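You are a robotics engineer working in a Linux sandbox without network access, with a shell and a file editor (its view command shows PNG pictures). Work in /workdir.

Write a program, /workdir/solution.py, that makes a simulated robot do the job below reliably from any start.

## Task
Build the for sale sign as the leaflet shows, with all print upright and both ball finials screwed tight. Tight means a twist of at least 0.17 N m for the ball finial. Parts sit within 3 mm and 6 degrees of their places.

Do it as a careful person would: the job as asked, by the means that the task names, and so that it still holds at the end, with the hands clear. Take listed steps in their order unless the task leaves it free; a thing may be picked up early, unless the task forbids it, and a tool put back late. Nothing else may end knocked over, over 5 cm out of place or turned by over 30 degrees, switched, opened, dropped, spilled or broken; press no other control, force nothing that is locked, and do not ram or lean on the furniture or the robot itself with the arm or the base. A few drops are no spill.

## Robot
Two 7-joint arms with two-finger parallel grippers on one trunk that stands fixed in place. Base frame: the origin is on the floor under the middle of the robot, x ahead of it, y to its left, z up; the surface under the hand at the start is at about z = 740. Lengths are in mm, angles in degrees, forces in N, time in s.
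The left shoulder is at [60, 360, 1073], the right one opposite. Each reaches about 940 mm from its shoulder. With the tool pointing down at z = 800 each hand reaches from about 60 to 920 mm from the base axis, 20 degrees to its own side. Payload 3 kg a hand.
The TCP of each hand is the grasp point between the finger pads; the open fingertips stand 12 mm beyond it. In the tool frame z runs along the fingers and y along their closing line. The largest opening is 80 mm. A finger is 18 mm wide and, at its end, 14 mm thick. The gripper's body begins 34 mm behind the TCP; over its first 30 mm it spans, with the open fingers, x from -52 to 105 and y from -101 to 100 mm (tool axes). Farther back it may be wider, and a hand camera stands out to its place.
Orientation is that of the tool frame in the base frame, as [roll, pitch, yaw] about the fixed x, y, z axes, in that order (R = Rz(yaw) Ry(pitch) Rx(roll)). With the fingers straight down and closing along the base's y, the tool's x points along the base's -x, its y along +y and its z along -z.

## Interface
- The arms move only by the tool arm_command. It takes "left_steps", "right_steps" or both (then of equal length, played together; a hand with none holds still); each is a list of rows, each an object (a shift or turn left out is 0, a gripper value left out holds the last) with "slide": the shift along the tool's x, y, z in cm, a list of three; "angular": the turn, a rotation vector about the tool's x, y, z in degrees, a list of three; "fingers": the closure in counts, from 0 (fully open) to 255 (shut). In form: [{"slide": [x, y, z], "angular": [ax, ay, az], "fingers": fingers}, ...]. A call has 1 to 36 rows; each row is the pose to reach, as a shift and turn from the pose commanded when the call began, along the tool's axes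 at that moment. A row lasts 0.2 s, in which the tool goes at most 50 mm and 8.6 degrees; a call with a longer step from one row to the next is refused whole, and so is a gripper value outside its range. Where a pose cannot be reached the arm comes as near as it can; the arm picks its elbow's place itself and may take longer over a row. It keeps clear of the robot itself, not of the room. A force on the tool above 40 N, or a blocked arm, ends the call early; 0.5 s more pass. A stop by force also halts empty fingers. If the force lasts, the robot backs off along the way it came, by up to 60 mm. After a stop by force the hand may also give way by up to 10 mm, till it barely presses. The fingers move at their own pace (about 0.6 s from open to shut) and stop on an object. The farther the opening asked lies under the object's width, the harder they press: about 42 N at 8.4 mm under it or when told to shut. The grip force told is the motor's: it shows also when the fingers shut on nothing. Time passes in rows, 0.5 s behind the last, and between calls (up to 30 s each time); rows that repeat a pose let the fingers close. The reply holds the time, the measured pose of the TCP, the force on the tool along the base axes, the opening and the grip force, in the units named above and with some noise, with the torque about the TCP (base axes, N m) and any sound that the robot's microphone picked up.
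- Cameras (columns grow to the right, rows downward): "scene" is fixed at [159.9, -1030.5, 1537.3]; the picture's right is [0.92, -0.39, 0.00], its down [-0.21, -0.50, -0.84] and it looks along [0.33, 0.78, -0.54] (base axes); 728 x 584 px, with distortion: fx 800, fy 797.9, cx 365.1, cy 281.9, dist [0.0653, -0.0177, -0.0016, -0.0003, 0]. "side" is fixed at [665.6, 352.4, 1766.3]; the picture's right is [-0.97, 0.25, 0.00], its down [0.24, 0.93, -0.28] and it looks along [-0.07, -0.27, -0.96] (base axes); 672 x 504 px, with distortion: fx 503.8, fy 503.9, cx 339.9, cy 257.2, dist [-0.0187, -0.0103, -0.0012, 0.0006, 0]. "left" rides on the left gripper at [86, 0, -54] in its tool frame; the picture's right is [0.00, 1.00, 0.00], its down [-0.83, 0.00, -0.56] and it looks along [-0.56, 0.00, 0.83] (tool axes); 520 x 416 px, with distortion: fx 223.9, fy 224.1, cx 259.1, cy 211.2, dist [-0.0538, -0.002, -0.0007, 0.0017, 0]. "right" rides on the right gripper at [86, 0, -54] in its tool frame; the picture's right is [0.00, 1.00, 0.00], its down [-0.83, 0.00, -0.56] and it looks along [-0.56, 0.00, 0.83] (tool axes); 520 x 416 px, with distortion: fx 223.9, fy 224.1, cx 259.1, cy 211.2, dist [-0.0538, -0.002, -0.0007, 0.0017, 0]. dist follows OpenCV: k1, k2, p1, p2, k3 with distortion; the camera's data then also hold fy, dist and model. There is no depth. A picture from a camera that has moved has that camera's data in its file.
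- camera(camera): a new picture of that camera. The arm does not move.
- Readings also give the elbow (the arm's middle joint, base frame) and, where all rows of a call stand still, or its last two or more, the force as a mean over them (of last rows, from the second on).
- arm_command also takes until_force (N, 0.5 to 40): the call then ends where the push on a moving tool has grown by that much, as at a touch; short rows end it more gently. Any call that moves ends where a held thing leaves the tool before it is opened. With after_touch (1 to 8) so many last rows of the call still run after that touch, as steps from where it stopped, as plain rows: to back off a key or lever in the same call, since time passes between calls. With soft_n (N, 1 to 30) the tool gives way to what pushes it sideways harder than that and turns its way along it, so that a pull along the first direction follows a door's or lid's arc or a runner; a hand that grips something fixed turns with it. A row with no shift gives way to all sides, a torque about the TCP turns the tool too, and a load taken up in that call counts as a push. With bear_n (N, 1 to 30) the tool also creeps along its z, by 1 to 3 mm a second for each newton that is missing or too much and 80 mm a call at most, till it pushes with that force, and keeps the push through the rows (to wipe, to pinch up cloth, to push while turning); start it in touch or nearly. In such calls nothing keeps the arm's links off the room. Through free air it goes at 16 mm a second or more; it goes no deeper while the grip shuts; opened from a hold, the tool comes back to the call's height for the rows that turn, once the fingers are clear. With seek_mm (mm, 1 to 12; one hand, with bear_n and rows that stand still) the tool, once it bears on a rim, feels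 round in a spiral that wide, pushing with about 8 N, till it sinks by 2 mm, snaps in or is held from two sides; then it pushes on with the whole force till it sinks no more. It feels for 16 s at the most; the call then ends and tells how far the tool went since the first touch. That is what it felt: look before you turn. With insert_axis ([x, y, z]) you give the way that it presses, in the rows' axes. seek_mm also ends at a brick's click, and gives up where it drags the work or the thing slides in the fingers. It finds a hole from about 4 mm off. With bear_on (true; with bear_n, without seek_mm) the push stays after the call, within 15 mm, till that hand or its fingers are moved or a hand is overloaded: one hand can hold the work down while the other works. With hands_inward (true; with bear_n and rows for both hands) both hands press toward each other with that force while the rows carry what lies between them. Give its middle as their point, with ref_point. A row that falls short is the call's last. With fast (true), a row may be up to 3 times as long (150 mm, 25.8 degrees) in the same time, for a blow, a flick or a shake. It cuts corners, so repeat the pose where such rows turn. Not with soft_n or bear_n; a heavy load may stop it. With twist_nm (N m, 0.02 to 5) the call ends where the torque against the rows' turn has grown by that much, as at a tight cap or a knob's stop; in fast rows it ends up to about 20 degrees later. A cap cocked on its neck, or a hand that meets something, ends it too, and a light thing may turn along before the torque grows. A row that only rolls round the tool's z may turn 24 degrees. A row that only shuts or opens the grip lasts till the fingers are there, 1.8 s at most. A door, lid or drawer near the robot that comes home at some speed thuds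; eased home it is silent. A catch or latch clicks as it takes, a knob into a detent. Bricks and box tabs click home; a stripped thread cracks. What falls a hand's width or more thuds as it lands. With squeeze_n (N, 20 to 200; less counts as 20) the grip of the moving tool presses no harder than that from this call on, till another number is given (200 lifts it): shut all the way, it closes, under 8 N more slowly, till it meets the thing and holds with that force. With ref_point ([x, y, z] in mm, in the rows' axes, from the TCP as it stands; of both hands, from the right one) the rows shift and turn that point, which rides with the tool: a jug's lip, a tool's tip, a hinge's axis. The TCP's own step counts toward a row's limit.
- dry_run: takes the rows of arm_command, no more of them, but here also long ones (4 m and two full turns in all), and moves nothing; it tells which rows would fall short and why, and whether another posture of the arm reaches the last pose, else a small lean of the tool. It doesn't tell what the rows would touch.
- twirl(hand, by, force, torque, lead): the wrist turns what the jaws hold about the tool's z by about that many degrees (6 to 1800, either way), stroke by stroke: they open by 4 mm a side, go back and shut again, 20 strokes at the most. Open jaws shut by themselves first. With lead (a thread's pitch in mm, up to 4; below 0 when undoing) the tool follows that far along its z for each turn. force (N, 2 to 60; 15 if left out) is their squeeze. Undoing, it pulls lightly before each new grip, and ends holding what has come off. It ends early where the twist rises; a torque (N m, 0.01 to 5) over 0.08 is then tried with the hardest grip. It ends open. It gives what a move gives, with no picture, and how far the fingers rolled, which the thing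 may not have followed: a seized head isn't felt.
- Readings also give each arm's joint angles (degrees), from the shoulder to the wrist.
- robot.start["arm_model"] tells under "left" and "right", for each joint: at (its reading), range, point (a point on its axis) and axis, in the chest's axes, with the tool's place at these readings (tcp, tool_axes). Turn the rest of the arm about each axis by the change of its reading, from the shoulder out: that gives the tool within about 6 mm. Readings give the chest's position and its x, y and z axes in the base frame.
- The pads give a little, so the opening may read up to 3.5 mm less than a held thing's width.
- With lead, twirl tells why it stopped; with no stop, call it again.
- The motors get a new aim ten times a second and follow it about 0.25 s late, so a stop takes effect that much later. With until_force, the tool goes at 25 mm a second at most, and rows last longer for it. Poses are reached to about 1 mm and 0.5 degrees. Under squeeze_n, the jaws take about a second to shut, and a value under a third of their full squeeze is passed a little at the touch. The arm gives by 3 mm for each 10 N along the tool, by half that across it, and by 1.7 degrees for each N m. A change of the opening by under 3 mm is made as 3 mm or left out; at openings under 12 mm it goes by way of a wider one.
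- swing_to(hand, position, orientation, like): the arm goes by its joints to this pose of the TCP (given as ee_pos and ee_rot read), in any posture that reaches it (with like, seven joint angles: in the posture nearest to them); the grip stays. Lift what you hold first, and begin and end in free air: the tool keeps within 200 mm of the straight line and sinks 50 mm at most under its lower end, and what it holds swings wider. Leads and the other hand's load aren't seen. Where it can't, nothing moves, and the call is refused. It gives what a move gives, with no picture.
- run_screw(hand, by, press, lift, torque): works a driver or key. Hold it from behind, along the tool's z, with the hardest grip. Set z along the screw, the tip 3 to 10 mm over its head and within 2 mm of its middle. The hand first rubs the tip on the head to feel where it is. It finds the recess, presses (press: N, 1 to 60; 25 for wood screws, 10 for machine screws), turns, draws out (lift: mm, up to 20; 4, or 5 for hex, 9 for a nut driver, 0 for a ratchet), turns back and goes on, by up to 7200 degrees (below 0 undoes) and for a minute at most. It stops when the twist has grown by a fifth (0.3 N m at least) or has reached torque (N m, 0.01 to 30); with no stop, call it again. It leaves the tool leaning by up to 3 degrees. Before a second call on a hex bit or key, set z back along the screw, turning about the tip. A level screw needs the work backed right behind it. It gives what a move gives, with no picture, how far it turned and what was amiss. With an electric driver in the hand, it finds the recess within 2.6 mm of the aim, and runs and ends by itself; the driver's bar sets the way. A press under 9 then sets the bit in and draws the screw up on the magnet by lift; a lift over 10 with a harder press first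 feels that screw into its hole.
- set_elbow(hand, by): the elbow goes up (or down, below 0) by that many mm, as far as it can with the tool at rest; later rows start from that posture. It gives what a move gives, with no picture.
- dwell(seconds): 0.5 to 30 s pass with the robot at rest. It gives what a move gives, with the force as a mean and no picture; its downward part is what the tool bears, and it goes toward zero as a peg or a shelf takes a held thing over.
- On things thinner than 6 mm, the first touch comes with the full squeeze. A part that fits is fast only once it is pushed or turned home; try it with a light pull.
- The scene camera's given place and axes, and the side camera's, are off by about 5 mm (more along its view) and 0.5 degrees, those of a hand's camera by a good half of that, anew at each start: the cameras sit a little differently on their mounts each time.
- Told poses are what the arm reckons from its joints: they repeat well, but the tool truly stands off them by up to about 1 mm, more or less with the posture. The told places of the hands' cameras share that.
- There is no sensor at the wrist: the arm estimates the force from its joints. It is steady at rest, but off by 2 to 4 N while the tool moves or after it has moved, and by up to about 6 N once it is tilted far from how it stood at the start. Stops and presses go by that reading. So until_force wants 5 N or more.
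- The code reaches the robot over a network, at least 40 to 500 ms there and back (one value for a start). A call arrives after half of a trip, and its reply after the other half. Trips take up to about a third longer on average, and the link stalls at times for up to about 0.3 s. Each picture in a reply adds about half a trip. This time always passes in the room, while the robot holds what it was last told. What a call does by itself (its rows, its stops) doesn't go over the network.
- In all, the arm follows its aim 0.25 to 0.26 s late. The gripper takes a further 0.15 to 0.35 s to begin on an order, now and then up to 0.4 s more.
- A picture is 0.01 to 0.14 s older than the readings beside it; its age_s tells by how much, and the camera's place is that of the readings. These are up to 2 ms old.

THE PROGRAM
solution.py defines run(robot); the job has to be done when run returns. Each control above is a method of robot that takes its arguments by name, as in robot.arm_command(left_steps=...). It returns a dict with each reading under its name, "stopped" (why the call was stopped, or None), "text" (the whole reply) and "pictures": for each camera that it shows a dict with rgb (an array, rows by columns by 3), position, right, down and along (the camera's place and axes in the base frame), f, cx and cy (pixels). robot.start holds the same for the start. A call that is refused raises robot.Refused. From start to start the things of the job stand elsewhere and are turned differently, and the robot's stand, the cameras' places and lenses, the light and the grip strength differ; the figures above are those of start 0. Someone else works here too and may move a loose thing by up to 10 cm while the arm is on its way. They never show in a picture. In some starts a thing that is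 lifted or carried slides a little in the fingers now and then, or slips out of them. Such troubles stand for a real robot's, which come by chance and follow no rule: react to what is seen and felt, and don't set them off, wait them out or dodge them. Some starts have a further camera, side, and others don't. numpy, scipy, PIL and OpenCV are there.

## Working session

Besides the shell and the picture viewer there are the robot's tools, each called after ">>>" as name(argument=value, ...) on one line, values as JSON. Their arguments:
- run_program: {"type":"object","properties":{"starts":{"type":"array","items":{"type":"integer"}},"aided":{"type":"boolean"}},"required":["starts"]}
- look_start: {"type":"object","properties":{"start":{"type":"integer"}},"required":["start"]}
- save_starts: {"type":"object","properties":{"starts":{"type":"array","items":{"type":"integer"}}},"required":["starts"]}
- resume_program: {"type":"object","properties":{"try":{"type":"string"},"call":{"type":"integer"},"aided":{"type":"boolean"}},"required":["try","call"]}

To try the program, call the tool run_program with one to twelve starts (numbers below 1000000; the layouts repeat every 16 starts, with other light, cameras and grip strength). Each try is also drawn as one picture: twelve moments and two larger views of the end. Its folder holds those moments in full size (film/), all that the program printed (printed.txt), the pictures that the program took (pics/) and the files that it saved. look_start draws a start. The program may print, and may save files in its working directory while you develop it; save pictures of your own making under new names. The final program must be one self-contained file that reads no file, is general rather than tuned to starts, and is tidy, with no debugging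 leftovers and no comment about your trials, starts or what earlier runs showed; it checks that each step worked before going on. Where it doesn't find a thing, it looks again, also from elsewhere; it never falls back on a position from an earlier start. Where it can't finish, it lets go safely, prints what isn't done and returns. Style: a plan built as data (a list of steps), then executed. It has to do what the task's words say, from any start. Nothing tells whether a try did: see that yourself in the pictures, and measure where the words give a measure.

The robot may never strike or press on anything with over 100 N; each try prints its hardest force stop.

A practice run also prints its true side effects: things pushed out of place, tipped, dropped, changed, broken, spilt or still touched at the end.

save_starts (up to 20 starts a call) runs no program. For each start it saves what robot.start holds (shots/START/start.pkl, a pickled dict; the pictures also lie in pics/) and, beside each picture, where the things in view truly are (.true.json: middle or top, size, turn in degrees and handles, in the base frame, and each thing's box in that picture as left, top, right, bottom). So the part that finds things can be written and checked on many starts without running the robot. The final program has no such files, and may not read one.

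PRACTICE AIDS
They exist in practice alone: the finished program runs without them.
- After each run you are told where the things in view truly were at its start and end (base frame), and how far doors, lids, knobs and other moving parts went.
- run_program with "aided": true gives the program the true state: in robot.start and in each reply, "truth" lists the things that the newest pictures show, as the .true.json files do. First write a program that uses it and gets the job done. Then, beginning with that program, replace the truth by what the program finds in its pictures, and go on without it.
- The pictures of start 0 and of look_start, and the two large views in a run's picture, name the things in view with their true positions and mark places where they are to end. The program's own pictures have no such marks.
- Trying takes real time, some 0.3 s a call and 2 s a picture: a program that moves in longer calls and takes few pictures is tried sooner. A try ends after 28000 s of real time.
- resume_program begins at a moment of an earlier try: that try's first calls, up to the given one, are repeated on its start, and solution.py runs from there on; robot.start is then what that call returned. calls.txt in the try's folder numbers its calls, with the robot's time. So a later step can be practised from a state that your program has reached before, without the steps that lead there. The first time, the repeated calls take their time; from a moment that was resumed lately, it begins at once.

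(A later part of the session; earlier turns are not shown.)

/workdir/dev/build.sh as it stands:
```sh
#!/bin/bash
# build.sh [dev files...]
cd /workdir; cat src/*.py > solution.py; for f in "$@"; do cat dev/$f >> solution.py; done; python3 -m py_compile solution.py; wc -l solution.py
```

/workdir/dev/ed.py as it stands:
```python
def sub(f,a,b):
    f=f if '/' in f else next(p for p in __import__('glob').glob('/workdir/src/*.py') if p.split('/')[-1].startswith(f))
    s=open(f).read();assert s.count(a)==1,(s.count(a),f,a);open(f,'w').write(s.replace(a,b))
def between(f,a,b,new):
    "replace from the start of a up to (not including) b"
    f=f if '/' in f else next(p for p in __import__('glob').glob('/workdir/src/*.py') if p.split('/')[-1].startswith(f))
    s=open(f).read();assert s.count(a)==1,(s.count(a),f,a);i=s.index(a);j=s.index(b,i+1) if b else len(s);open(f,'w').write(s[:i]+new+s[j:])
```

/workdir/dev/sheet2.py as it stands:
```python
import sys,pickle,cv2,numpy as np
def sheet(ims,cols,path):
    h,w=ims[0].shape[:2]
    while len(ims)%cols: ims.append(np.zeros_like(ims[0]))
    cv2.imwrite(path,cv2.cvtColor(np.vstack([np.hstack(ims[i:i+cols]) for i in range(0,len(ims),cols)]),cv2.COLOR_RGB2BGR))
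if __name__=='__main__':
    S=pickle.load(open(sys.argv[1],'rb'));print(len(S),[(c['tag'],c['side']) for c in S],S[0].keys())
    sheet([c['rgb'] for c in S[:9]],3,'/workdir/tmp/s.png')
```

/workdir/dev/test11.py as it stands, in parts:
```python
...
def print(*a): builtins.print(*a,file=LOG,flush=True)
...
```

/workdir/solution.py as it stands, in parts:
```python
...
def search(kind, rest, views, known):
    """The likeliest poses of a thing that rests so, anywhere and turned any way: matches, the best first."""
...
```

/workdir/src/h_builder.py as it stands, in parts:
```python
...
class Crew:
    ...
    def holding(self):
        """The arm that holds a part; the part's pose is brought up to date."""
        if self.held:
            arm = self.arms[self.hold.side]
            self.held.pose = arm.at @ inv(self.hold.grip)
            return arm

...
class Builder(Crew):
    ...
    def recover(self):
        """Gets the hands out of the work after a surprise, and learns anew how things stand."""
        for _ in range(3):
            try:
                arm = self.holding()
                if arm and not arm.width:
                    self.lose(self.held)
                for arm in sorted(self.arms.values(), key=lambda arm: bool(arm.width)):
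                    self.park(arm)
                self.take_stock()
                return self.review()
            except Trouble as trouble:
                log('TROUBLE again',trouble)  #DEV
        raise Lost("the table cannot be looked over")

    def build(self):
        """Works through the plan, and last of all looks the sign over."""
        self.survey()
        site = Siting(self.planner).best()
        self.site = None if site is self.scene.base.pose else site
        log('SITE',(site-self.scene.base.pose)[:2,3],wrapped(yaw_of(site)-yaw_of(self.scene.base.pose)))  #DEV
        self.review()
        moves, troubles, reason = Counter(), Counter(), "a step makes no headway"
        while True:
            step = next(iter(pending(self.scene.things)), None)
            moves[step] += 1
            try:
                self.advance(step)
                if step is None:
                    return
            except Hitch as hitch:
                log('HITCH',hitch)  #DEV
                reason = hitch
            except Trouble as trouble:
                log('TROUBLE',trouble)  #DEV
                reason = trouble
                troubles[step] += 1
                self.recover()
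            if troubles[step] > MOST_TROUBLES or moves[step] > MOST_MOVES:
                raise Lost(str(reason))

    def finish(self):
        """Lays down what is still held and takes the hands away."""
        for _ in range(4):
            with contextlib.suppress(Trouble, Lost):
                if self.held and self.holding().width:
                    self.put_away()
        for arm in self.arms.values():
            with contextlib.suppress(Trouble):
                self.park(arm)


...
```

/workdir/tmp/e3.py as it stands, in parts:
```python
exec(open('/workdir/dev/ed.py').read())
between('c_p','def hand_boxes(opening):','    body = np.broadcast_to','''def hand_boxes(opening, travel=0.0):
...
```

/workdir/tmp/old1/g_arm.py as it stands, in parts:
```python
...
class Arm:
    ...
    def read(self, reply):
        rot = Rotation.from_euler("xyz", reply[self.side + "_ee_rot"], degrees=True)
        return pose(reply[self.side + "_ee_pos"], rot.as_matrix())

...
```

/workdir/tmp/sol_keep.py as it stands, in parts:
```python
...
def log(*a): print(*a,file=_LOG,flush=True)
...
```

```bash
cd /workdir; cat > dev/final.sh <<'E'
#!/bin/bash
cd /workdir; cat src/*.py | grep -v '#DEV' | python3 -c "
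import sys,re
t=sys.stdin.read()
t=re.sub(r'\n{4,}','\n\n\n',t)
open('solution.py','w').write(t)"
python3 -m py_compile solution.py; wc -l solution.py
E
chmod +x dev/final.sh; dev/final.sh; cp solution.py tmp/final_a.py
cat > tmp/unused.py <<'E'
import ast,re,collections
src=open('/workdir/solution.py').read();tree=ast.parse(src)
uses=collections.Counter()
for n in ast.walk(tree):
    if isinstance(n,ast.Name) and isinstance(n.ctx,ast.Load): uses[n.id]+=1
    if isinstance(n,ast.Attribute) and isinstance(n.ctx,ast.Load): uses[n.attr]+=1
for n in ast.walk(tree):
    if isinstance(n,(ast.FunctionDef,ast.ClassDef)) and not uses[n.name] and not n.name.startswith('__'): print('unused def',n.name,n.lineno)
    if isinstance(n,ast.Attribute) and isinstance(n.ctx,ast.Store) and not uses[n.attr]: print('unused attr',n.attr,n.lineno)
    if isinstance(n,(ast.Import,ast.ImportFrom)):
        for a in n.names:
            if not uses[a.asname or a.name]: print('unused import',a.name)
for n in tree.body:
    if isinstance(n,ast.Assign):
        for t in ast.walk(n):
            if isinstance(t,ast.Name) and isinstance(t.ctx,ast.Store) and not uses[t.id]: print('unused global',t.id,n.lineno)
for f in ast.walk(tree):
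    if isinstance(f,ast.FunctionDef):
        loads={n.id for n in ast.walk(f) if isinstance(n,ast.Name) and isinstance(n.ctx,ast.Load)}
        st={n.id for n in ast.walk(f) if isinstance(n,ast.Name) and isinstance(n.ctx,ast.Store)}|{a.arg for a in f.args.args+f.args.kwonlyargs}
        u=st-loads-{'_','self'}
        if u: print('unused local',f.name,f.lineno,u)
L=src.split('\n');print('long',[(i+1,len(l)) for i,l in enumerate(L) if len(l)>140]);print(collections.Counter(len(l)//10*10 for l in L if len(l)>119))
print([ (i+1,l.strip()[:100]) for i,l in enumerate(L) if re.search(r'\b(log|compare|Spy|truth|open\(|print\()',l)])
E
python3 tmp/unused.py; grep -n '#' solution.py | grep -v -- '-----' | cut -c1-190
```

```text
2779 solution.py
194:# A box is a pose whose three axes are scaled to its half sizes.
256:# The gripper's body, its camera and the last link in the tool frame, with a margin.
270:# The wrist and the forearm of the right arm as balls: x, y, z and radius.
324:# Ink: a band on both x faces, on both y faces or on the top (z), by which a part's way up can be told.
325:# It is `length` long across the face, reaches from `low` to `high` on it, and is lighter by `shade`.
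384:# Where things are kept: the holder and the height of their foot in it; and the places that each holder has.
399:        self.holder = None          # the rack or stand that it is kept in
400:        self.fitted = fitted        # whether it belongs to the sign by now
401:        self.steps = ()             # the steps of the plan that are done with it
402:        self.grips = []             # those with which it has been picked; one that keeps coming up is of no use
403:        self.trust = TRUSTED        # how much speaks for its being the way round that its pose has it
422:# Fit: a part goes down into its seat (in the frame of the sign's base), the last `depth` mm of the way guided.
423:# Where the hand cannot follow it all the way, it may slide the last `slide` mm by itself.
424:# With `feel`, the hand feels round for the hole; other parts would turn in the fingers if it did.
426:# Screw: the part that the step before has set on is turned down to its seat till it is tight.
456:TRANSIT = 1100.0        # height of the TCP while an arm swings
457:MEETING = (480.0, 0.0, 1150.0)      # where one hand gives a part to the other
458:STAND_OFF = 130.0       # from how far a hand comes straight at a part that the other holds
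459:FINGER_ROOM = 5.0       # the least by which the fingers open wider than the part
461:AWKWARD = 20.0          # a pick that costs more is made early, while there is room for it
466:# Reach: an arm swings to its perch in the posture `joints`, and goes on straight over `hover` to `tool`.
469:# Move: where a held part goes next: to its "seat", to the "table", or to the other "hand", the taker.
471:# Slide: a shift and a turn for a part that stays lying; its cost is below 0 by what it is expected to gain.
641:        self.shunned = list(shunned)        # tool poses at which something has failed
662:    # ---- one hand at one site
758:    # ---- getting at parts that cannot be picked as they lie
864:    # ---- changing the grip
951:    # ---- whole ways
986:    # ---- places to look from
1019:    # ---- looking ahead
1169:PAD_CORNER = (9.0, 48.75, -4.8)        # of an open finger, on the camera's side
1172:# A colour is a range in each of four tones. These are logarithms, measured against the table top.
1188:PRINTED = ("navy", "red", "green", "teal", "yellow", "orange")     # gaps in these are letters and lines
1301:MOUNT_PLAY = np.array([0.1, 0.1, 0.1, 0.35, 0.35, 0.35])    # by how much a camera may sit off its mount, as seen from the TCP
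1309:# Body: a kind of thing at a pose, with the boxes that may hide it.
1319:        self.scale = min(view.focal[0] / np.linalg.norm(local_eye - kind.centre[:3, 3]), 2.5)       # pixels a mm
1391:        self.agreement = self.support = 0.0     # how much of the edges found, and of the whole outline, fits closely
1465:SEEN = 0.15             # the least score at which a thing counts as seen where it is expected
1466:CLEARLY_SEEN = 0.36     # and elsewhere
1718:        self.backdrops = {}     # for each colour of the parts, where else it shows
1744:    # ---- at the start
1788:    # ---- later on
1947:THREAD = 1.25           # mm a turn
1966:        self.width = None       # of the part in its fingers
2084:# Poses for looking over the table, for the left arm: x, y, z, yaw and lean.
2102:        self.tones = {}                 # how the table last looked to each camera
2103:        self.lost = {}                  # the parts that have to be looked for, and where each was last
2104:        self.held = self.hold = None    # the part in a hand, and the Choice with which it is held
2130:    # ---- getting about
2172:    # ---- looking
2325:SNUG, TIGHT = 0.12, 0.18    # N m
2326:MOST_TROUBLES = 8       # in one step of the plan
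2328:# Where to try for a hole, off the place at which it is seen: along the part, across it, and its two ends across in opposite ways.
2342:        self.site = None        # where the base still has to go
2343:        self.awkward = []       # parts that are to be set within easy reach as soon as that can be done
2345:    # ---- picking and placing
2505:    # ---- getting at parts that cannot be picked as they lie
2578:    # ---- making room
2660:    # ---- the steps of the planSorry: IndentationError: expected an indented block after 'except' statement on line 2735 (solution.py, line 2736)Traceback (most recent call last):
  File "/workdir/tmp/unused.py", line 2, in <module>
    src=open('/workdir/solution.py').read();tree=ast.parse(src)
                                                 ~~~~~~~~~^^^^^
    return compile(source, filename, mode, flags,
                   _feature_version=feature_version, optimize=optimize)
  File "<unknown>", line 2736
    raise Lost("the table cannot be looked over")
IndentationError: expected an indented block after 'except' statement on line 2735
```

```bash
cd /workdir; cat > tmp/e4.py <<'E'
exec(open('/workdir/dev/ed.py').read())
sub('h_b','''            try:
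                arm = self.holding()
                if arm and not arm.width:''','''            with contextlib.suppress(Trouble):
                arm = self.holding()
                if arm and not arm.width:''')
sub('h_b','''            except Trouble as trouble:
                log('TROUBLE again',trouble)  #DEV
''','')
sub('h_b','''                log('TROUBLE',trouble)  #DEV
''','''                log('TROUBLE',trouble)  #DEV
                print(f"Setback: {trouble}.")
''')
E
python3 tmp/e4.py; dev/final.sh; python3 tmp/unused.py
```

```text
2779 solution.py
unused def run 2772
long []
Counter({120: 82, 130: 18, 140: 1})
[(1172, '# A colour is a range in each of four tones. These are logarithms, measured against the table top.'), (1212, 'red, green, blue = np.moveaxis(np.log(self.rgb + 8), -1, 0)'), (2695, 'print(f"The fingers slip on the {part.name} before its twist is felt to reach {TIGHT} N m.")'), (2754, 'print(f"Setback: {trouble}.")'), (2778, 'print(f"Stopped: {reason}. Not done: {\', \'.join(left) or \'the last check\'}.")')]
```

```bash
cd /workdir; cp solution.py tmp/final_a.py; dev/build.sh hook.py; cp solution.py tmp/sol_055.py
```

```text
2855 solution.py
```

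>>> run_program(starts=[178,181,182,186,188,189,190])

```text
start 178: the program ran to its end; ended at 2459 s after 849 calls; force stops 0; side effects: none; picture: runs/055_start178/film.png
truly, at the start (base frame, mm): sign base middle [622.0, -79.0, 827.0], turned -91.0 degrees; phone strip middle [708.0, 208.0, 762.0], turned -97.0 degrees; for sale panel middle [767.0, 201.0, 792.0], turned -97.0 degrees; open house plate middle [648.0, 216.0, 765.0], turned -97.0 degrees; green feature tile middle [581.0, 164.0, 769.0], turned -97.0 degrees; teal feature tile middle [596.0, 283.0, 769.0], turned -97.0 degrees; orange feature tile middle [589.0, 223.0, 769.0], turned -97.0 degrees; grooved post middle [737.0, -291.0, 816.0], turned -82.0 degrees; grooved post middle [754.0, -410.0, 816.0], turned -82.0 degrees; top rail middle [450.0, -85.0, 747.0], turned -94.0 degrees; card holder middle [453.0, -296.0, 757.0], turned 108.0 degrees; business card pack middle [752.0, 5.0, 765.0], turned -132.0 degrees; desk pen middle [745.0, -350.0, 806.0], turned -82.0 degrees; ball finial middle [351.0, -347.0, 752.0], turned -130.0 degrees; ball finial middle [566.0, -443.0, 752.0], turned -134.0 degrees; post holder middle [746.0, -350.0, 754.0], turned -82.0 degrees
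truly, at the end (base frame, mm): sign base middle [622.0, -79.0, 827.0], turned -91.0 degrees; phone strip middle [663.0, -80.0, 780.0], turned -91.0 degrees; for sale panel middle [663.0, -81.0, 842.0], turned -91.0 degrees; open house plate middle [662.0, -80.0, 913.0], turned -91.0 degrees; green feature tile middle [585.0, 49.0, 775.0], turned -91.0 degrees; teal feature tile middle [583.0, -1.0, 775.0], turned -91.0 degrees; orange feature tile middle [583.0, -51.0, 775.0], turned 89.0 degrees; grooved post middle [661.0, -168.0, 822.0], turned 88.0 degrees; grooved post middle [664.0, 8.0, 822.0], turned 89.0 degrees; top rail middle [662.0, -80.0, 896.0], turned -91.0 degrees; card holder middle [581.0, -136.0, 773.0], turned 89.0 degrees; business card pack middle [582.0, -136.0, 786.0], turned -91.0 degrees; desk pen middle [580.0, -216.0, 804.0], turned -77.0 degrees; ball finial middle [664.0, 8.0, 922.0], turned 118.0 degrees; ball finial middle [660.0, -168.0, 922.0], turned -55.0 degrees; fan blade middle [530.0, -638.0, 766.0], turned 90.0 degrees
Setback: the part has slipped out of the right hand.
Setback: the part has slipped out of the right hand.

start 181: the program ran to its end; ended at 2858 s after 1179 calls; force stops 0; side effects: none; picture: runs/055_start181/film.png
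truly, at the start (base frame, mm): sign base middle [800.0, -96.0, 827.0], turned 68.0 degrees; phone strip middle [770.0, 214.0, 762.0], turned -80.0 degrees; for sale panel middle [830.0, 224.0, 792.0], turned -80.0 degrees; open house plate middle [711.0, 203.0, 765.0], turned -80.0 degrees; green feature tile middle [663.0, 133.0, 769.0], turned -80.0 degrees; teal feature tile middle [642.0, 251.0, 769.0], turned -80.0 degrees; orange feature tile middle [652.0, 192.0, 769.0], turned -80.0 degrees; grooved post middle [881.0, -329.0, 816.0], turned -83.0 degrees; grooved post middle [896.0, -448.0, 816.0], turned -83.0 degrees; top rail middle [520.0, -91.0, 747.0], turned 27.0 degrees; card holder middle [506.0, -288.0, 757.0], turned -117.0 degrees; business card pack middle [636.0, -378.0, 765.0], turned 159.0 degrees; desk pen middle [888.0, -388.0, 806.0], turned -83.0 degrees; ball finial middle [755.0, -322.0, 752.0], turned -91.0 degrees; ball finial middle [656.0, -454.0, 752.0], turned -109.0 degrees; slotted panel holder middle [741.0, 208.0, 750.0], turned -80.0 degrees
truly, at the end (base frame, mm): sign base middle [710.0, -95.0, 827.0], turned 82.0 degrees; phone strip middle [671.0, -89.0, 780.0], turned -98.0 degrees; for sale panel middle [670.0, -90.0, 842.0], turned -98.0 degrees; open house plate middle [670.0, -90.0, 913.0], turned -98.0 degrees; green feature tile middle [732.0, -228.0, 775.0], turned -98.0 degrees; teal feature tile middle [738.0, -178.0, 775.0], turned -98.0 degrees; orange feature tile middle [745.0, -129.0, 775.0], turned 83.0 degrees; grooved post middle [682.0, -3.0, 822.0], turned 83.0 degrees; grooved post middle [658.0, -176.0, 822.0], turned 82.0 degrees; top rail middle [670.0, -90.0, 896.0], turned 82.0 degrees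; card holder middle [758.0, -43.0, 773.0], turned 82.0 degrees; business card pack middle [757.0, -44.0, 786.0], turned 82.0 degrees; desk pen middle [768.0, 36.0, 804.0], turned -39.0 degrees; ball finial middle [658.0, -177.0, 922.0], turned -56.0 degrees; ball finial middle [682.0, -2.0, 922.0], turned -67.0 degrees; fan blade middle [630.0, -638.0, 766.0], turned 90.0 degrees
Setback: the part has slipped out of the left hand.
Setback: the pen does not sit in its seat.
Setback: the pen does not sit in its seat.
Setback: the pen does not sit in its seat.

start 182: the program ran to its end; ended at 2814 s after 1185 calls; force stops 0; side effects: none; picture: runs/055_start182/film.png
truly, at the start (base frame, mm): sign base middle [748.0, 37.0, 827.0], turned 65.0 degrees; phone strip middle [652.0, 358.0, 762.0], turned -89.0 degrees; for sale panel middle [712.0, 359.0, 792.0], turned -89.0 degrees; open house plate middle [592.0, 357.0, 765.0], turned -89.0 degrees; green feature tile middle [534.0, 296.0, 769.0], turned -89.0 degrees; teal feature tile middle [531.0, 416.0, 769.0], turned -89.0 degrees; orange feature tile middle [532.0, 356.0, 769.0], turned -89.0 degrees; grooved post middle [852.0, -179.0, 816.0], turned -91.0 degrees; grooved post middle [850.0, -299.0, 816.0], turned -91.0 degrees; top rail middle [499.0, 139.0, 747.0], turned -125.0 degrees; card holder middle [529.0, -175.0, 757.0], turned -8.0 degrees; business card pack middle [707.0, -311.0, 765.0], turned 105.0 degrees; desk pen middle [851.0, -239.0, 806.0], turned -91.0 degrees; ball finial middle [490.0, -110.0, 752.0], turned 50.0 degrees; ball finial middle [779.0, -338.0, 752.0], turned -112.0 degrees; fan blade middle [580.0, -488.0, 766.0], turned 90.0 degrees
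truly, at the end (base frame, mm): sign base middle [691.0, 38.0, 827.0], turned 66.0 degrees; phone strip middle [654.0, 54.0, 780.0], turned -115.0 degrees; for sale panel middle [654.0, 55.0, 842.0], turned -114.0 degrees; open house plate middle [654.0, 55.0, 913.0], turned -114.0 degrees; green feature tile middle [674.0, -95.0, 775.0], turned -114.0 degrees; teal feature tile middle [695.0, -50.0, 775.0], turned -115.0 degrees; orange feature tile middle [716.0, -4.0, 775.0], turned 66.0 degrees; grooved post middle [618.0, -25.0, 822.0], turned 66.0 degrees; grooved post middle [690.0, 135.0, 822.0], turned -114.0 degrees; top rail middle [654.0, 55.0, 896.0], turned -114.0 degrees; card holder middle [751.0, 74.0, 773.0], turned -115.0 degrees; business card pack middle [751.0, 74.0, 786.0], turned 65.0 degrees; desk pen middle [784.0, 147.0, 804.0], turned 172.0 degrees; ball finial middle [618.0, -25.0, 922.0], turned 129.0 degrees; ball finial middle [690.0, 135.0, 922.0], turned -145.0 degrees; fan blade middle [580.0, -488.0, 766.0], turned 90.0 degrees
Setback: the teal tile does not go in.
Setback: the teal tile does not go in.
Setback: the pen does not sit in its seat.

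start 186: the program ran to its end; ended at 2646 s after 962 calls; force stops 0; side effects: none; picture: runs/055_start186/film.png
truly, at the start (base frame, mm): sign base middle [713.0, -117.0, 827.0], turned -90.0 degrees; phone strip middle [801.0, 204.0, 762.0], turned -93.0 degrees; for sale panel middle [861.0, 201.0, 792.0], turned -93.0 degrees; open house plate middle [741.0, 207.0, 765.0], turned -93.0 degrees; green feature tile middle [678.0, 150.0, 769.0], turned -93.0 degrees; teal feature tile middle [685.0, 270.0, 769.0], turned -93.0 degrees; orange feature tile middle [681.0, 210.0, 769.0], turned -93.0 degrees; grooved post middle [845.0, -338.0, 816.0], turned -84.0 degrees; grooved post middle [859.0, -458.0, 816.0], turned -84.0 degrees; top rail middle [532.0, 74.0, 747.0], turned 126.0 degrees; card holder middle [653.0, -337.0, 757.0], turned 157.0 degrees; business card pack middle [762.0, -374.0, 765.0], turned 112.0 degrees; desk pen middle [852.0, -398.0, 806.0], turned -84.0 degrees; ball finial middle [898.0, -95.0, 752.0], turned -40.0 degrees; ball finial middle [837.0, -225.0, 752.0], turned 151.0 degrees; fan blade middle [630.0, -588.0, 766.0], turned 90.0 degrees
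truly, at the end (base frame, mm): sign base middle [594.0, -88.0, 827.0], turned -91.0 degrees; phone strip middle [635.0, -89.0, 780.0], turned 89.0 degrees; for sale panel middle [635.0, -89.0, 842.0], turned -91.0 degrees; open house plate middle [635.0, -89.0, 913.0], turned -90.0 degrees; green feature tile middle [555.0, 40.0, 775.0], turned -90.0 degrees; teal feature tile middle [555.0, -10.0, 775.0], turned -91.0 degrees; orange feature tile middle [554.0, -60.0, 775.0], turned -91.0 degrees; grooved post middle [634.0, -177.0, 822.0], turned -91.0 degrees; grooved post middle [635.0, -1.0, 822.0], turned 89.0 degrees; top rail middle [635.0, -89.0, 896.0], turned 89.0 degrees; card holder middle [553.0, -146.0, 773.0], turned -91.0 degrees; business card pack middle [554.0, -147.0, 786.0], turned -91.0 degrees; desk pen middle [554.0, -227.0, 804.0], turned -66.0 degrees; ball finial middle [633.0, -177.0, 922.0], turned 106.0 degrees; ball finial middle [635.0, -1.0, 922.0], turned -135.0 degrees; fan blade middle [630.0, -588.0, 766.0], turned 90.0 degrees
Setback: the part has slipped out of the left hand.
Setback: the pen does not go in.

start 188: the program ran to its end; ended at 2097 s after 806 calls; force stops 0; side effects: none; picture: runs/055_start188/film.png
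truly, at the start (base frame, mm): sign base middle [669.0, -6.0, 827.0], turned -165.0 degrees; phone strip middle [650.0, 222.0, 762.0], turned -96.0 degrees; for sale panel middle [710.0, 216.0, 792.0], turned -96.0 degrees; open house plate middle [590.0, 228.0, 765.0], turned -96.0 degrees; green feature tile middle [525.0, 175.0, 769.0], turned -96.0 degrees; teal feature tile middle [537.0, 294.0, 769.0], turned -96.0 degrees; orange feature tile middle [531.0, 234.0, 769.0], turned -96.0 degrees; grooved post middle [797.0, -263.0, 816.0], turned -93.0 degrees; grooved post middle [791.0, -383.0, 816.0], turned -93.0 degrees; top rail middle [417.0, -120.0, 747.0], turned 109.0 degrees; card holder middle [755.0, -171.0, 757.0], turned -5.0 degrees; business card pack middle [568.0, -370.0, 765.0], turned 175.0 degrees; desk pen middle [794.0, -323.0, 806.0], turned -93.0 degrees; ball finial middle [460.0, 115.0, 752.0], turned -161.0 degrees; ball finial middle [549.0, -268.0, 752.0], turned -76.0 degrees; slotted panel holder middle [620.0, 225.0, 750.0], turned -96.0 degrees
truly, at the end (base frame, mm): sign base middle [642.0, -68.0, 827.0], turned -136.0 degrees; phone strip middle [670.0, -97.0, 780.0], turned -137.0 degrees; for sale panel middle [671.0, -97.0, 842.0], turned 44.0 degrees; open house plate middle [669.0, -97.0, 913.0], turned 44.0 degrees; green feature tile middle [707.0, 49.0, 775.0], turned -136.0 degrees; teal feature tile middle [671.0, 15.0, 775.0], turned -137.0 degrees; orange feature tile middle [635.0, -20.0, 775.0], turned 44.0 degrees; grooved post middle [607.0, -158.0, 822.0], turned 44.0 degrees; grooved post middle [734.0, -36.0, 822.0], turned 44.0 degrees; top rail middle [669.0, -97.0, 896.0], turned -136.0 degrees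; card holder middle [573.0, -79.0, 773.0], turned 44.0 degrees; business card pack middle [573.0, -79.0, 786.0], turned 44.0 degrees; desk pen middle [515.0, -134.0, 804.0], turned -137.0 degrees; ball finial middle [734.0, -36.0, 922.0], turned 142.0 degrees; ball finial middle [607.0, -158.0, 922.0], turned -10.0 degrees; fan blade middle [530.0, -588.0, 766.0], turned 90.0 degrees
Setback: the pack is not where it was.

start 189: the program ran to its end; ended at 2656 s after 1071 calls; force stops 0; side effects: none; picture: runs/055_start189/film.png
truly, at the start (base frame, mm): sign base middle [753.0, -53.0, 827.0], turned 92.0 degrees; phone strip middle [546.0, 115.0, 762.0], turned -106.0 degrees; for sale panel middle [604.0, 99.0, 792.0], turned -106.0 degrees; open house plate middle [489.0, 132.0, 765.0], turned -106.0 degrees; green feature tile middle [415.0, 90.0, 769.0], turned -106.0 degrees; teal feature tile middle [447.0, 205.0, 769.0], turned -106.0 degrees; orange feature tile middle [431.0, 148.0, 769.0], turned -106.0 degrees; grooved post middle [783.0, -312.0, 816.0], turned -90.0 degrees; grooved post middle [782.0, -432.0, 816.0], turned -90.0 degrees; top rail middle [560.0, -117.0, 747.0], turned 33.0 degrees; card holder middle [430.0, -336.0, 757.0], turned -63.0 degrees; business card pack middle [418.0, -240.0, 765.0], turned 146.0 degrees; desk pen middle [782.0, -372.0, 806.0], turned -90.0 degrees; ball finial middle [572.0, -269.0, 752.0], turned -63.0 degrees; ball finial middle [635.0, -231.0, 752.0], turned -36.0 degrees; slotted panel holder middle [517.0, 123.0, 750.0], turned -106.0 degrees
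truly, at the end (base frame, mm): sign base middle [750.0, -112.0, 827.0], turned 93.0 degrees; phone strip middle [711.0, -115.0, 780.0], turned 93.0 degrees; for sale panel middle [711.0, -114.0, 842.0], turned -87.0 degrees; open house plate middle [710.0, -115.0, 913.0], turned -87.0 degrees; green feature tile middle [798.0, -237.0, 775.0], turned 93.0 degrees; teal feature tile middle [795.0, -188.0, 775.0], turned -87.0 degrees; orange feature tile middle [792.0, -138.0, 775.0], turned -86.0 degrees; grooved post middle [706.0, -27.0, 822.0], turned -87.0 degrees; grooved post middle [715.0, -202.0, 822.0], turned -88.0 degrees; top rail middle [710.0, -115.0, 896.0], turned -87.0 degrees; card holder middle [787.0, -52.0, 773.0], turned 93.0 degrees; business card pack middle [788.0, -52.0, 786.0], turned 93.0 degrees; desk pen middle [783.0, 28.0, 804.0], turned 8.0 degrees; ball finial middle [705.0, -27.0, 922.0], turned -81.0 degrees; ball finial middle [715.0, -202.0, 922.0], turned 139.0 degrees; fan blade middle [530.0, -588.0, 766.0], turned 90.0 degrees
Setback: the part has slipped out of the right hand.
Setback: the pen does not sit in its seat.

start 190: the program ran to its end; ended at 1953 s after 744 calls; force stops 0; side effects: none; picture: runs/055_start190/film.png
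truly, at the start (base frame, mm): sign base middle [685.0, -123.0, 827.0], turned -93.0 degrees; phone strip middle [672.0, 209.0, 762.0], turned -117.0 degrees; for sale panel middle [726.0, 182.0, 792.0], turned -117.0 degrees; open house plate middle [619.0, 237.0, 765.0], turned -117.0 degrees; green feature tile middle [538.0, 210.0, 769.0], turned -117.0 degrees; teal feature tile middle [593.0, 317.0, 769.0], turned -117.0 degrees; orange feature tile middle [565.0, 264.0, 769.0], turned -117.0 degrees; grooved post middle [770.0, -330.0, 816.0], turned -90.0 degrees; grooved post middle [770.0, -450.0, 816.0], turned -90.0 degrees; top rail middle [460.0, -95.0, 747.0], turned 150.0 degrees; card holder middle [574.0, -357.0, 757.0], turned -90.0 degrees; business card pack middle [451.0, -404.0, 765.0], turned 174.0 degrees; desk pen middle [770.0, -390.0, 806.0], turned -90.0 degrees; ball finial middle [485.0, -320.0, 752.0], turned -142.0 degrees; ball finial middle [876.0, -354.0, 752.0], turned -20.0 degrees; slotted panel holder middle [646.0, 223.0, 750.0], turned -117.0 degrees
truly, at the end (base frame, mm): sign base middle [685.0, -123.0, 827.0], turned -93.0 degrees; phone strip middle [725.0, -125.0, 780.0], turned -93.0 degrees; for sale panel middle [725.0, -126.0, 842.0], turned -93.0 degrees; open house plate middle [725.0, -125.0, 913.0], turned -93.0 degrees; green feature tile middle [651.0, 7.0, 775.0], turned -93.0 degrees; teal feature tile middle [649.0, -44.0, 775.0], turned -93.0 degrees; orange feature tile middle [646.0, -94.0, 775.0], turned -92.0 degrees; grooved post middle [729.0, -38.0, 822.0], turned 87.0 degrees; grooved post middle [721.0, -213.0, 822.0], turned -93.0 degrees; top rail middle [725.0, -125.0, 896.0], turned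 87.0 degrees; card holder middle [642.0, -179.0, 773.0], turned 87.0 degrees; business card pack middle [642.0, -179.0, 786.0], turned 88.0 degrees; desk pen middle [638.0, -259.0, 804.0], turned -63.0 degrees; ball finial middle [729.0, -37.0, 922.0], turned -120.0 degrees; ball finial middle [721.0, -213.0, 922.0], turned 122.0 degrees; fan blade middle [530.0, -638.0, 766.0], turned 90.0 degrees
```

```bash
cd /workdir; cat dev/fin.py | head -40; python3 dev/fin.py runs/055_start* 2>&1 | tail -3; ls runs/055_start178 runs/055_start178/film; grep -h 'screwed\|HITCH' runs/055_*/log.txt | cut -c1-150
```

```text
# fin.py RUN... : the sign at the end, cut from the last pictures that the program took
exec(open('/workdir/dev/rv.py').read())
ims=[]
for run in sys.argv[1:]:
    P=pics(run)[-6:];S=scene_of(P[-1]);front=-S.base.pose[:3,1];mid=carry(S.base.pose,(0,0,80))
    V=[view_of(c,S) for c in P];v=max(V,key=lambda v:abs(unit(v.eye()-mid)@front)+.3*(unit(v.eye()-mid)@front>0))
    up=v.project(mid+30*UP)-v.project(mid);a=np.degrees(np.arctan2(up[0],-up[1]));c=v.project(mid);k=1.6*np.linalg.norm(v.eye()-mid)/300
    M=cv2.getRotationMatrix2D(tuple(c.tolist()),a,k);M[:,2]+=np.array([210,150])-c
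    im=cv2.warpAffine(v.rgb.clip(0,255).astype(np.uint8),M,(420,320),flags=cv2.INTER_CUBIC);cv2.putText(im,run,(4,14),0,.5,(255,0,255));ims.append(im)
sheet(ims,4,'/workdir/tmp/s.png')
  File "<string>", line 9, in pics
  File "<string>", line 8, in rundir
IndexError: list index out of range
runs/055_start178:
calls.txt
film
film.png
log.txt
pics
pics.pkl
printed.txt
solution.py

runs/055_start178/film:
00_0s.png
01_54s.png
02_113s.png
03_219s.png
04_342s.png
05_528s.png
06_728s.png
07_1083s.png
08_1384s.png
09_1711s.png
10_2001s.png
11_2459s.png
   screwed True [ 0.  -0.7 -6.8]
   screwed True [-0.5 -1.2 -8.4]
HITCH the hand cannot take the strip to its seat
   screwed True [-0.2 -0.1 -9.1]
   screwed True [-0.8 -0.2 -7.6]
   screwed True [ 1.2  2.6 -8.4]
   screwed True [ 0.3  1.3 -8.3]
HITCH the hand cannot take the teal tile to its seat
   screwed True [-1.2  0.  -7.8]
   screwed True [ 0.4  2.5 -7.5]
HITCH the pen does not sit between the fingers as it was taken
   screwed True [ 0.5  0.2 -6.9]
   screwed True [-2.5  1.2 -9.5]
   screwed True [ 0.1  0.2 -8.7]
   screwed True [-1.1 -1.2 -9.2]
HITCH the hand cannot take the teal tile to its seat
   screwed True [-2.4  1.6 -6.9]
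   screwed True [-1.3  0.9 -7.9]
```

```bash
cd /workdir; sed -n 1,14p dev/rv.py; python3 dev/fin.py 055_start178 055_start181 055_start182 055_start186 055_start188 055_start189 055_start190 2>&1 | tail -3
```

```text
exec(open('/workdir/dev/ld.py').read())
from sheet2 import sheet
def stream(p):
    f=open(p,'rb')
    while True:
        try: yield pickle.load(f)
        except Exception: return
def rundir(run): return glob.glob(f'/workdir/runs/{run}')[0]
def pics(run,a=0,b=10**9): return [c for c in stream(f'{rundir(run)}/pics.pkl') if a<=c['n']<=b]
def tool_of(c):
    s=c['side'];return pose(c['last'][s+'_ee_pos'],Rotation.from_euler('xyz',c['last'][s+'_ee_rot'],degrees=True).as_matrix())
def blinds_of(c):
    if 'blinds' in c: return c['blinds']
    t=tool_of(c);return np.concatenate([(t@hand_boxes(c['last'][c['side']+'_opening']))[:6],[t@PALM]])
```

View /workdir/tmp/s.png

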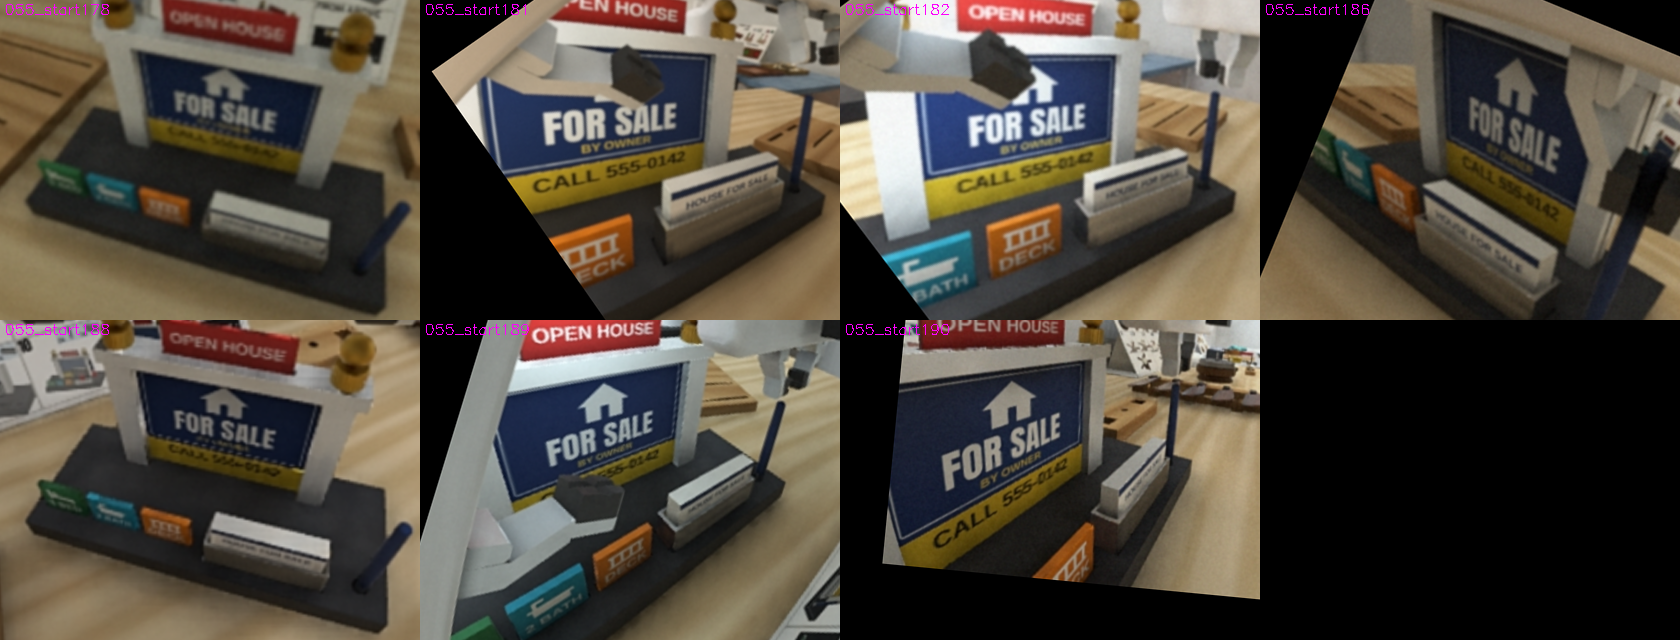

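View /workdir/runs/055_start182/film.png

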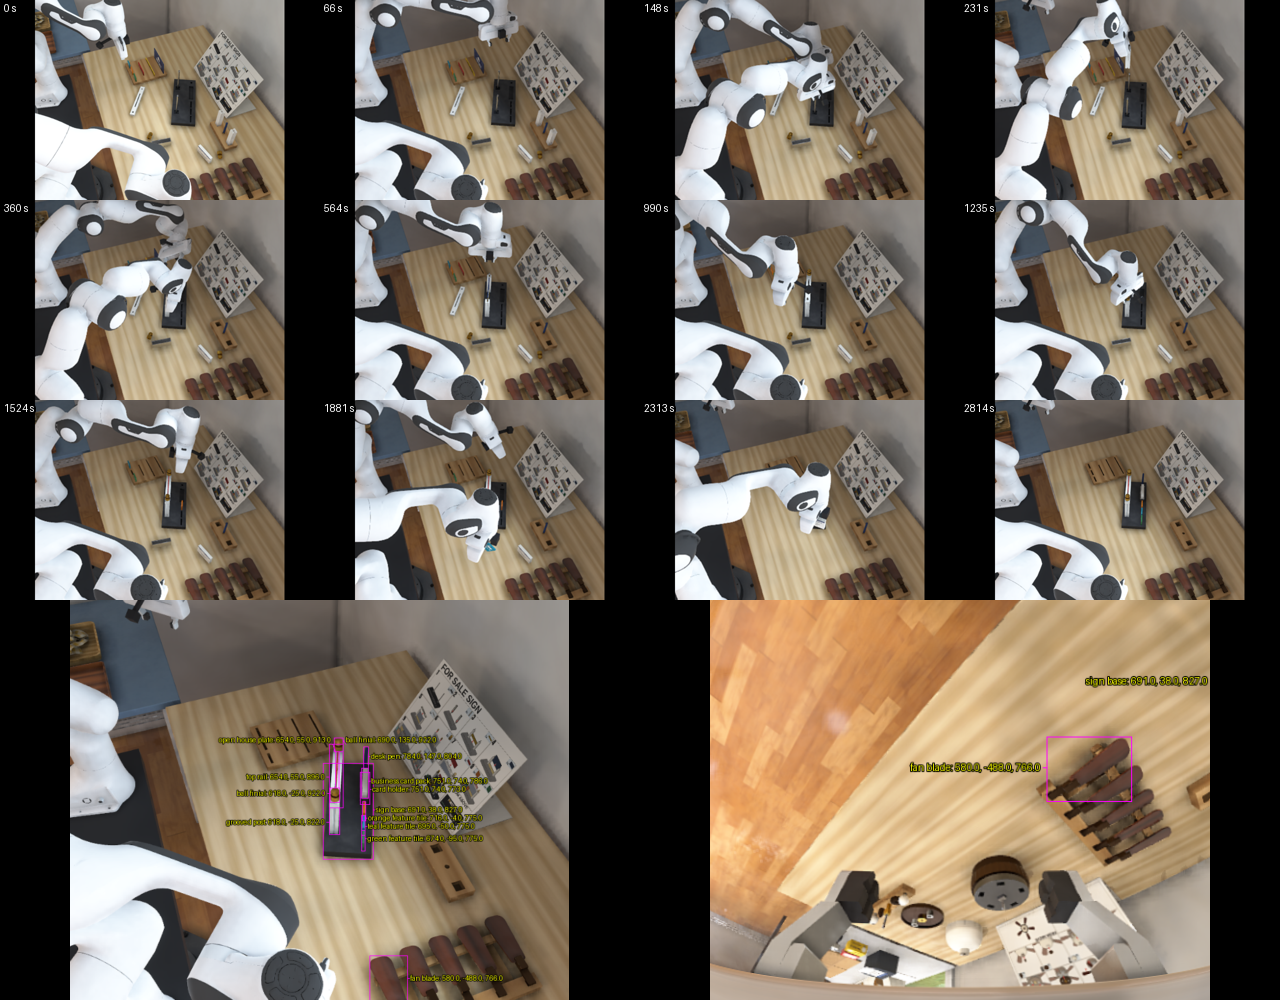

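```bash
cd /workdir; grep -h -A12 -m1 'screwed' runs/055_start182/log.txt | cut -c1-330; echo; grep -h twirl runs/055_*/log.txt | grep "0.18" | sed 's/.*lead.: 1.25}//' | cut -c1-260 | sed 's/[0-9]\+ degrees/N degrees/g' | sort | uniq -c
```

```text
   screwed True [ 1.2  2.6 -8.4]
  #361 940s twirl l n0 [691.5, 136.1, 916.0] F [-0.5, -0.2, 1.2] o 37.2  {'by': 120, 'force': 20, 'torque': 0.18, 'lead': 1.25} fingers rolled: 22.0 | strokes: 2 | stopped: the twist at the wrist rose to the torque asked for
  #362 941s arm_c l n4 [691.3, 135.8, 916.1] F [-1.1, -0.3, 1.4] o 45.3  {'f': 45} 
  #363 943s arm_c l n1 [691.3, 136.1, 916.2] F [-1.5, -0.4, 1.5] o 23.1 g30 {'squeeze_n': 30, 'f': 0} 
  #364 944s arm_c l n4 [691.5, 135.9, 916.4] F [-0.1, -0.7, 0.8] o 23.1 g30  
  #365 945s arm_c l n1 [691.5, 135.8, 916.4] F [0.3, -0.3, 0.8] o 45.0  {'squeeze_n': 200, 'f': 45} 
  #366 948s arm_c l n12 [690.9, 135.1, 916.6] F [-0.5, -0.3, 1.8] o 45.0  {'f': 45} 
  #367 950s arm_c l n1 [691.2, 135.6, 916.7] F [0.8, -0.1, 2.4] o 23.1 g30 {'squeeze_n': 30, 'f': 0} 
  #368 952s arm_c l n4 [690.3, 135.7, 916.7] F [-1.5, 0.2, 2.1] o 23.1 g30  
  #369 953s arm_c l n1 [691.3, 135.2, 916.8] F [-0.1, 0.2, 2.1] o 45.0  {'squeeze_n': 200, 'f': 45} 
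  #370 954s arm_c l n1 [691.3, 135.2, 916.8] F [-0.2, 0.2, 2.1] o 45.0  {'f': 45} 
  #371 955s arm_c l n5 [690.9, 135.6, 961.6] F [-0.4, -1.2, 0.7] o 45.0   
   seated finial [-0.  0.  0.] 0.0 s 0.0 0.0 near 0.0 0.0

      1  fingers rolled: 1.0 | strokes: 2 | stopped: the twist at the wrist rose to the torque asked for
      1  fingers rolled: 120.0 | strokes: 2
      7  fingers rolled: 2.0 | strokes: 2 | stopped: the twist at the wrist rose to the torque asked for
      1  fingers rolled: 22.0 | strokes: 2 | stopped: the twist at the wrist rose to the torque asked for
      1  fingers rolled: 23.0 | strokes: 2 | stopped: the twist at the wrist rose to the torque asked for
      1  fingers rolled: 60.0 | strokes: 2 | stopped: the twist at the wrist rose to the torque asked for
      1  fingers rolled: 78.0 | strokes: 3 | stopped: the twist at the wrist rose to the torque asked for
      1  fingers rolled: 83.0 | strokes: 4 | stopped: the twist at the wrist rose to the torque asked for
      1  fingers rolled: 85.0 | strokes: 3 | stopped: the twist at the wrist rose to the torque asked for
```

```bash
cd /workdir; grep -n 'TAKE teal\|TROUBLE\|HITCH\|MOVE' runs/055_start182/log.txt | sed -n '14,34p' | cut -c1-200; n=$(grep -n -m1 'TAKE teal' runs/055_start182/log.txt | cut -d: -f1); awk -v n=$n 'NR>n && NR<n+260' runs/055_start182/log.txt | grep 'poke\|sink\|TROUBLE\|gauge' | head -40 | cut -c1-150
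```

```text
885:MOVE ('seat', 9, 38, None)
933:HITCH the hand cannot take the teal tile to its seat
934:MOVE ('hand', 42, 53, (array([20.,  0., 23.]), array([-0.7,  0. , -0.7]), np.float64(6.0)))
958:MOVE ('seat', 11, 45, None)
1196:TROUBLE the teal tile does not go in
1219:MOVE ('seat', 20, 45, None)
1326:TROUBLE the teal tile does not go in
1349:MOVE ('seat', 30, 45, None)
1412:MOVE ('seat', 0, 15, None)
1475:MOVE ('seat', 2, 38, None)
1543:MOVE ('table', 32, 0, None)
1592:MOVE ('seat', 2, 38, None)
1656:MOVE ('hand', 31, 49, (array([-3.5,  0. , 34.5]), array([ 0.9,  0. , -0.5]), np.float64(11.0)))
1675:MOVE ('seat', 3, 60, None)
1742:TROUBLE the pen does not sit in its seat
1807:MOVE ('seat', 0, 0, None)
   gauge [-1.1 -0.3 -0.2] [-0.5  0.3  0.4] s 0.96 0.98 0.91
   gauge [ 0.2 -0.   0.2] [-0.1  2.7 -0.1] s 0.96 0.96 0.9
   gauge [-0.5  0.1  0.6] [0.4 1.4 0. ] s 0.93 0.91 0.82
   poke [0. 0.] 0.0 foot [0.8 0.3 0. ] 0.7
   gauge [ 0.3 -0.1  0.1] [ 0.1  2.4 -0.1] s 0.89 0.91 0.81
   poke [0. 0.] 0.0 foot [2.4 0.7 0.5] 1.4
   gauge [0.5 0.2 0.4] [ 0.1 -6.3  0.2] s 0.9 0.81 0.74
   gauge [-0.   0.2  0. ] [ 0.3 -0.  -0.2] s 0.81 0.82 0.72
   gauge [-0. -0. -0.] [-0. -0. -0.] s 0.79 0.86 0.73
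   gauge [0.  0.1 0. ] [-0.  0.  0.] s 0.8 0.77 0.69
   poke [0. 0.] 0.0 foot [ 0.7  0.7 -1.1] -1.0
   gauge [0. 0. 0.] [-0.1  0.  -0. ] s 0.8 0.72 0.65
   poke [0. 0.] 0.0 foot [-0.7  0.2 -0.7] -0.6
   gauge [-0.  0.  0.] [0.  0.  0.1] s 0.8 0.82 0.63
   poke [0.  0.7] 0.0 foot [-0.2  0.8 -0.7] -0.5
   gauge [-0. -0.  0.] [0.1 0.  0. ] s 0.77 0.81 0.64
   poke [ 0.  -0.7] 0.0 foot [-0.1 -0.7 -0.8] -0.6
   gauge [0. 0. 0.] [-0.   0.  -0.1] s 0.79 0.72 0.63
   poke [0.7 0. ] 0.0 foot [ 1.   0.8 -1.6] -1.6
   gauge [-0. -0.  0.] [-0.  0. -0.] s 0.76 0.81 0.65
   poke [-0.7  0. ] 0.0 foot [-0.9  0.8 -0.6] -0.6
   gauge [-0. -0.  0.] [ 0.  0. -0.] s 0.8 0.79 0.62
   poke [0. 0.] 1.8 foot [-0.2  0.2 -0.7] -0.7
   gauge [0. 0. 0.] [-0.   0.   0.1] s 0.78 0.8 0.7
   poke [0. 0.] -1.8 foot [-0.2  0.3 -0.9] -0.8
   gauge [-0. -0.  0.] [ 0.   0.  -0.2] s 0.82 0.7 0.64
   poke [0.6 0.7] 0.0 foot [-0.   1.4 -0.7] -0.6
   gauge [ 0. -0.  0.] [-0.   0.   0.1] s 0.82 0.7 0.63
   poke [-0.6 -0.7] 0.0 foot [-1.3 -0.8 -0.8] -0.7
   gauge [ 0.  -0.1  0. ] [0.1 0.  0.3] s 0.77 0.77 0.69
   poke [ 0.6 -0.7] 0.0 foot [-0.4 -1.  -1. ] -0.9
```

```bash
cd /workdir; sed -n '958,1010p' runs/055_start182/log.txt | cut -c1-190; echo ...; sed -n '1219,1326p' runs/055_start182/log.txt | grep 'poke\|sink' | cut -c1-120
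```

```text
MOVE ('seat', 11, 45, None)
  #623 1654s swing l n0 [329.3, 600.1, 1100.2] F [1.1, -0.7, 2.2] o 20.7   
  #624 1656s swing r n0 [686.9, -66.7, 1100.3] F [0.0, 0.0, -1.6] o 5.4 g30  
  #625 1657s arm_c r n3 [687.1, -67.3, 1017.0] F [0.2, 0.9, -2.3] o 5.4 g30  
  #626 1666s arm_c r n6 [687.3, -67.6, 801.1] F [-0.2, 1.8, -1.1] o 5.4 g30 {'until_force': 10} 
   lookout 18.3 [-265.1  -14.3  -26. ]
  #627 1668s arm_c l n1 [329.6, 599.8, 1100.4] F [-0.2, -1.0, 0.4] o 80.1  {'f': 80} 
  #628 1672s swing l n0 [711.0, 4.9, 1099.7] F [-0.7, -0.2, 1.5] o 80.1   
  #629 1674s arm_c l n6 [723.9, -0.9, 968.3] F [0.3, 0.7, 1.4] o 80.1   
  #630 camera left
  #631 camera right
   anchor right [-0.8  0.3  0. ] s 0.51 0.84 0.59
   anchor left [ 0.4  0.  -1. ] s 0.63 0.79 0.66
   anchor right [0. 0. 0.] s 0.51 0.82 0.58
   gauge [-0.   0.2  0. ] [ 0.3 -0.  -0.2] s 0.81 0.82 0.72
   print teal tile 0 50
  #632 1676s arm_c r n1 [686.3, -67.0, 794.1] F [-0.5, 1.3, -1.8] o 5.4 g30 {'until_force': 14} 
  #633 camera left
  #634 camera right
   anchor right [-0.   0.2  0.2] s 0.5 0.89 0.62
   anchor left [ 0.3 -0.2 -1. ] s 0.6 0.83 0.67
   anchor right [0.  0.  0.2] s 0.5 0.89 0.62
   gauge [-0. -0. -0.] [-0. -0. -0.] s 0.79 0.86 0.73
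   print teal tile 0 50
  #635 1680s arm_c r n5 [686.3, -67.0, 789.4] F [0.4, 1.3, -0.9] o 5.4 g30 {'until_force': 8} 
  #636 1682s arm_c r n6 [686.5, -66.7, 789.7] F [0.2, 0.0, -1.8] o 5.4 g30 {'until_force': 8} 
  #637 1684s arm_c r n6 [686.5, -67.5, 789.6] F [0.0, 0.6, -2.2] o 5.4 g30 {'until_force': 8} 
  #638 1686s arm_c r n7 [686.8, -67.6, 785.8] F [0.0, 0.8, -1.7] o 5.4 g30 {'until_force': 5} stopped in row 6 (right hand): TOUCH
  #639 camera left
  #640 camera right
   anchor right [-0.   0.2  0.3] s 0.49 0.99 0.67
   anchor left [ 0.4 -0.4 -1. ] s 0.64 0.87 0.72
   anchor right [-0.   0.1  0.2] s 0.49 0.99 0.67
   gauge [0.  0.1 0. ] [-0.  0.  0.] s 0.8 0.77 0.69
   print teal tile 0 50
   poke [0. 0.] 0.0 foot [ 0.7  0.7 -1.1] -1.0
  #641 1689s arm_c r n4 [687.0, -66.7, 792.6] F [0.0, 1.1, -3.0] o 5.4 g30 {'until_force': 12} 
  #642 1691s arm_c r n5 [686.8, -66.6, 789.3] F [0.2, 1.8, -1.5] o 5.4 g30 {'until_force': 8} 
  #643 1693s arm_c r n7 [687.0, -66.3, 786.2] F [0.1, 1.4, -1.2] o 5.4 g30 {'until_force': 5} stopped in row 7 (right hand): TOUCH
  #644 camera left
  #645 camera right
   anchor right [-0.1 -0.   0.2] s 0.53 0.97 0.67
   anchor left [ 0.6 -0.3 -0.9] s 0.62 0.77 0.64
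   anchor right [-0.   0.   0.2] s 0.53 0.97 0.67
   gauge [0. 0. 0.] [-0.1  0.  -0. ] s 0.8 0.72 0.65
   print teal tile 0 50
   poke [0. 0.] 0.0 foot [-0.7  0.2 -0.7] -0.6
  #646 1696s arm_c r n4 [686.7, -66.7, 793.0] F [-0.1, 0.6, -2.2] o 5.4 g30 {'until_force': 12} 
  #647 1698s arm_c r n5 [687.8, -66.8, 789.1] F [0.3, 1.1, -1.0] o 5.4 g30 {'until_force': 8} 
  #648 1700s arm_c r n6 [686.7, -67.4, 789.8] F [0.0, 0.6, -1.3] o 5.4 g30 {'until_force': 8} 
  #649 1701s arm_c r n6 [687.2, -67.0, 789.5] F [1.1, 1.0, -1.4] o 5.4 g30 {'until_force': 8} 
  #650 1703s arm_c r n7 [687.0, -67.0, 786.1] F [1.0, 0.7, -1.2] o 5.4 g30 {'until_force': 5} stopped in row 7 (right hand): TOUCH
  #651 camera left
...
   poke [0. 0.] 0.0 foot [-0.4 -0.  -1.3] -1.3
   poke [0. 0.] 0.0 foot [-0.2  0.1 -1.2] -1.2
   poke [0.  0.7] 0.0 foot [ 0.9  0.8 -1.6] -1.6
   poke [ 0.  -0.7] 0.0 foot [-0.3 -0.6 -1.5] -1.3
   poke [0.7 0. ] 0.0 foot [ 1.5  0.2 -2.5] -2.5
   sink left 4.8 height 4.4
   sink left 5.9 height 4.4
   sink left 5.8 height 4.4
   sink left 5.9 height 4.4
   sink left 4.7 height 4.4
   sink left 5.8 height 4.4
   sink left 5.8 height 4.4
   sink left 5.8 height 4.4
```

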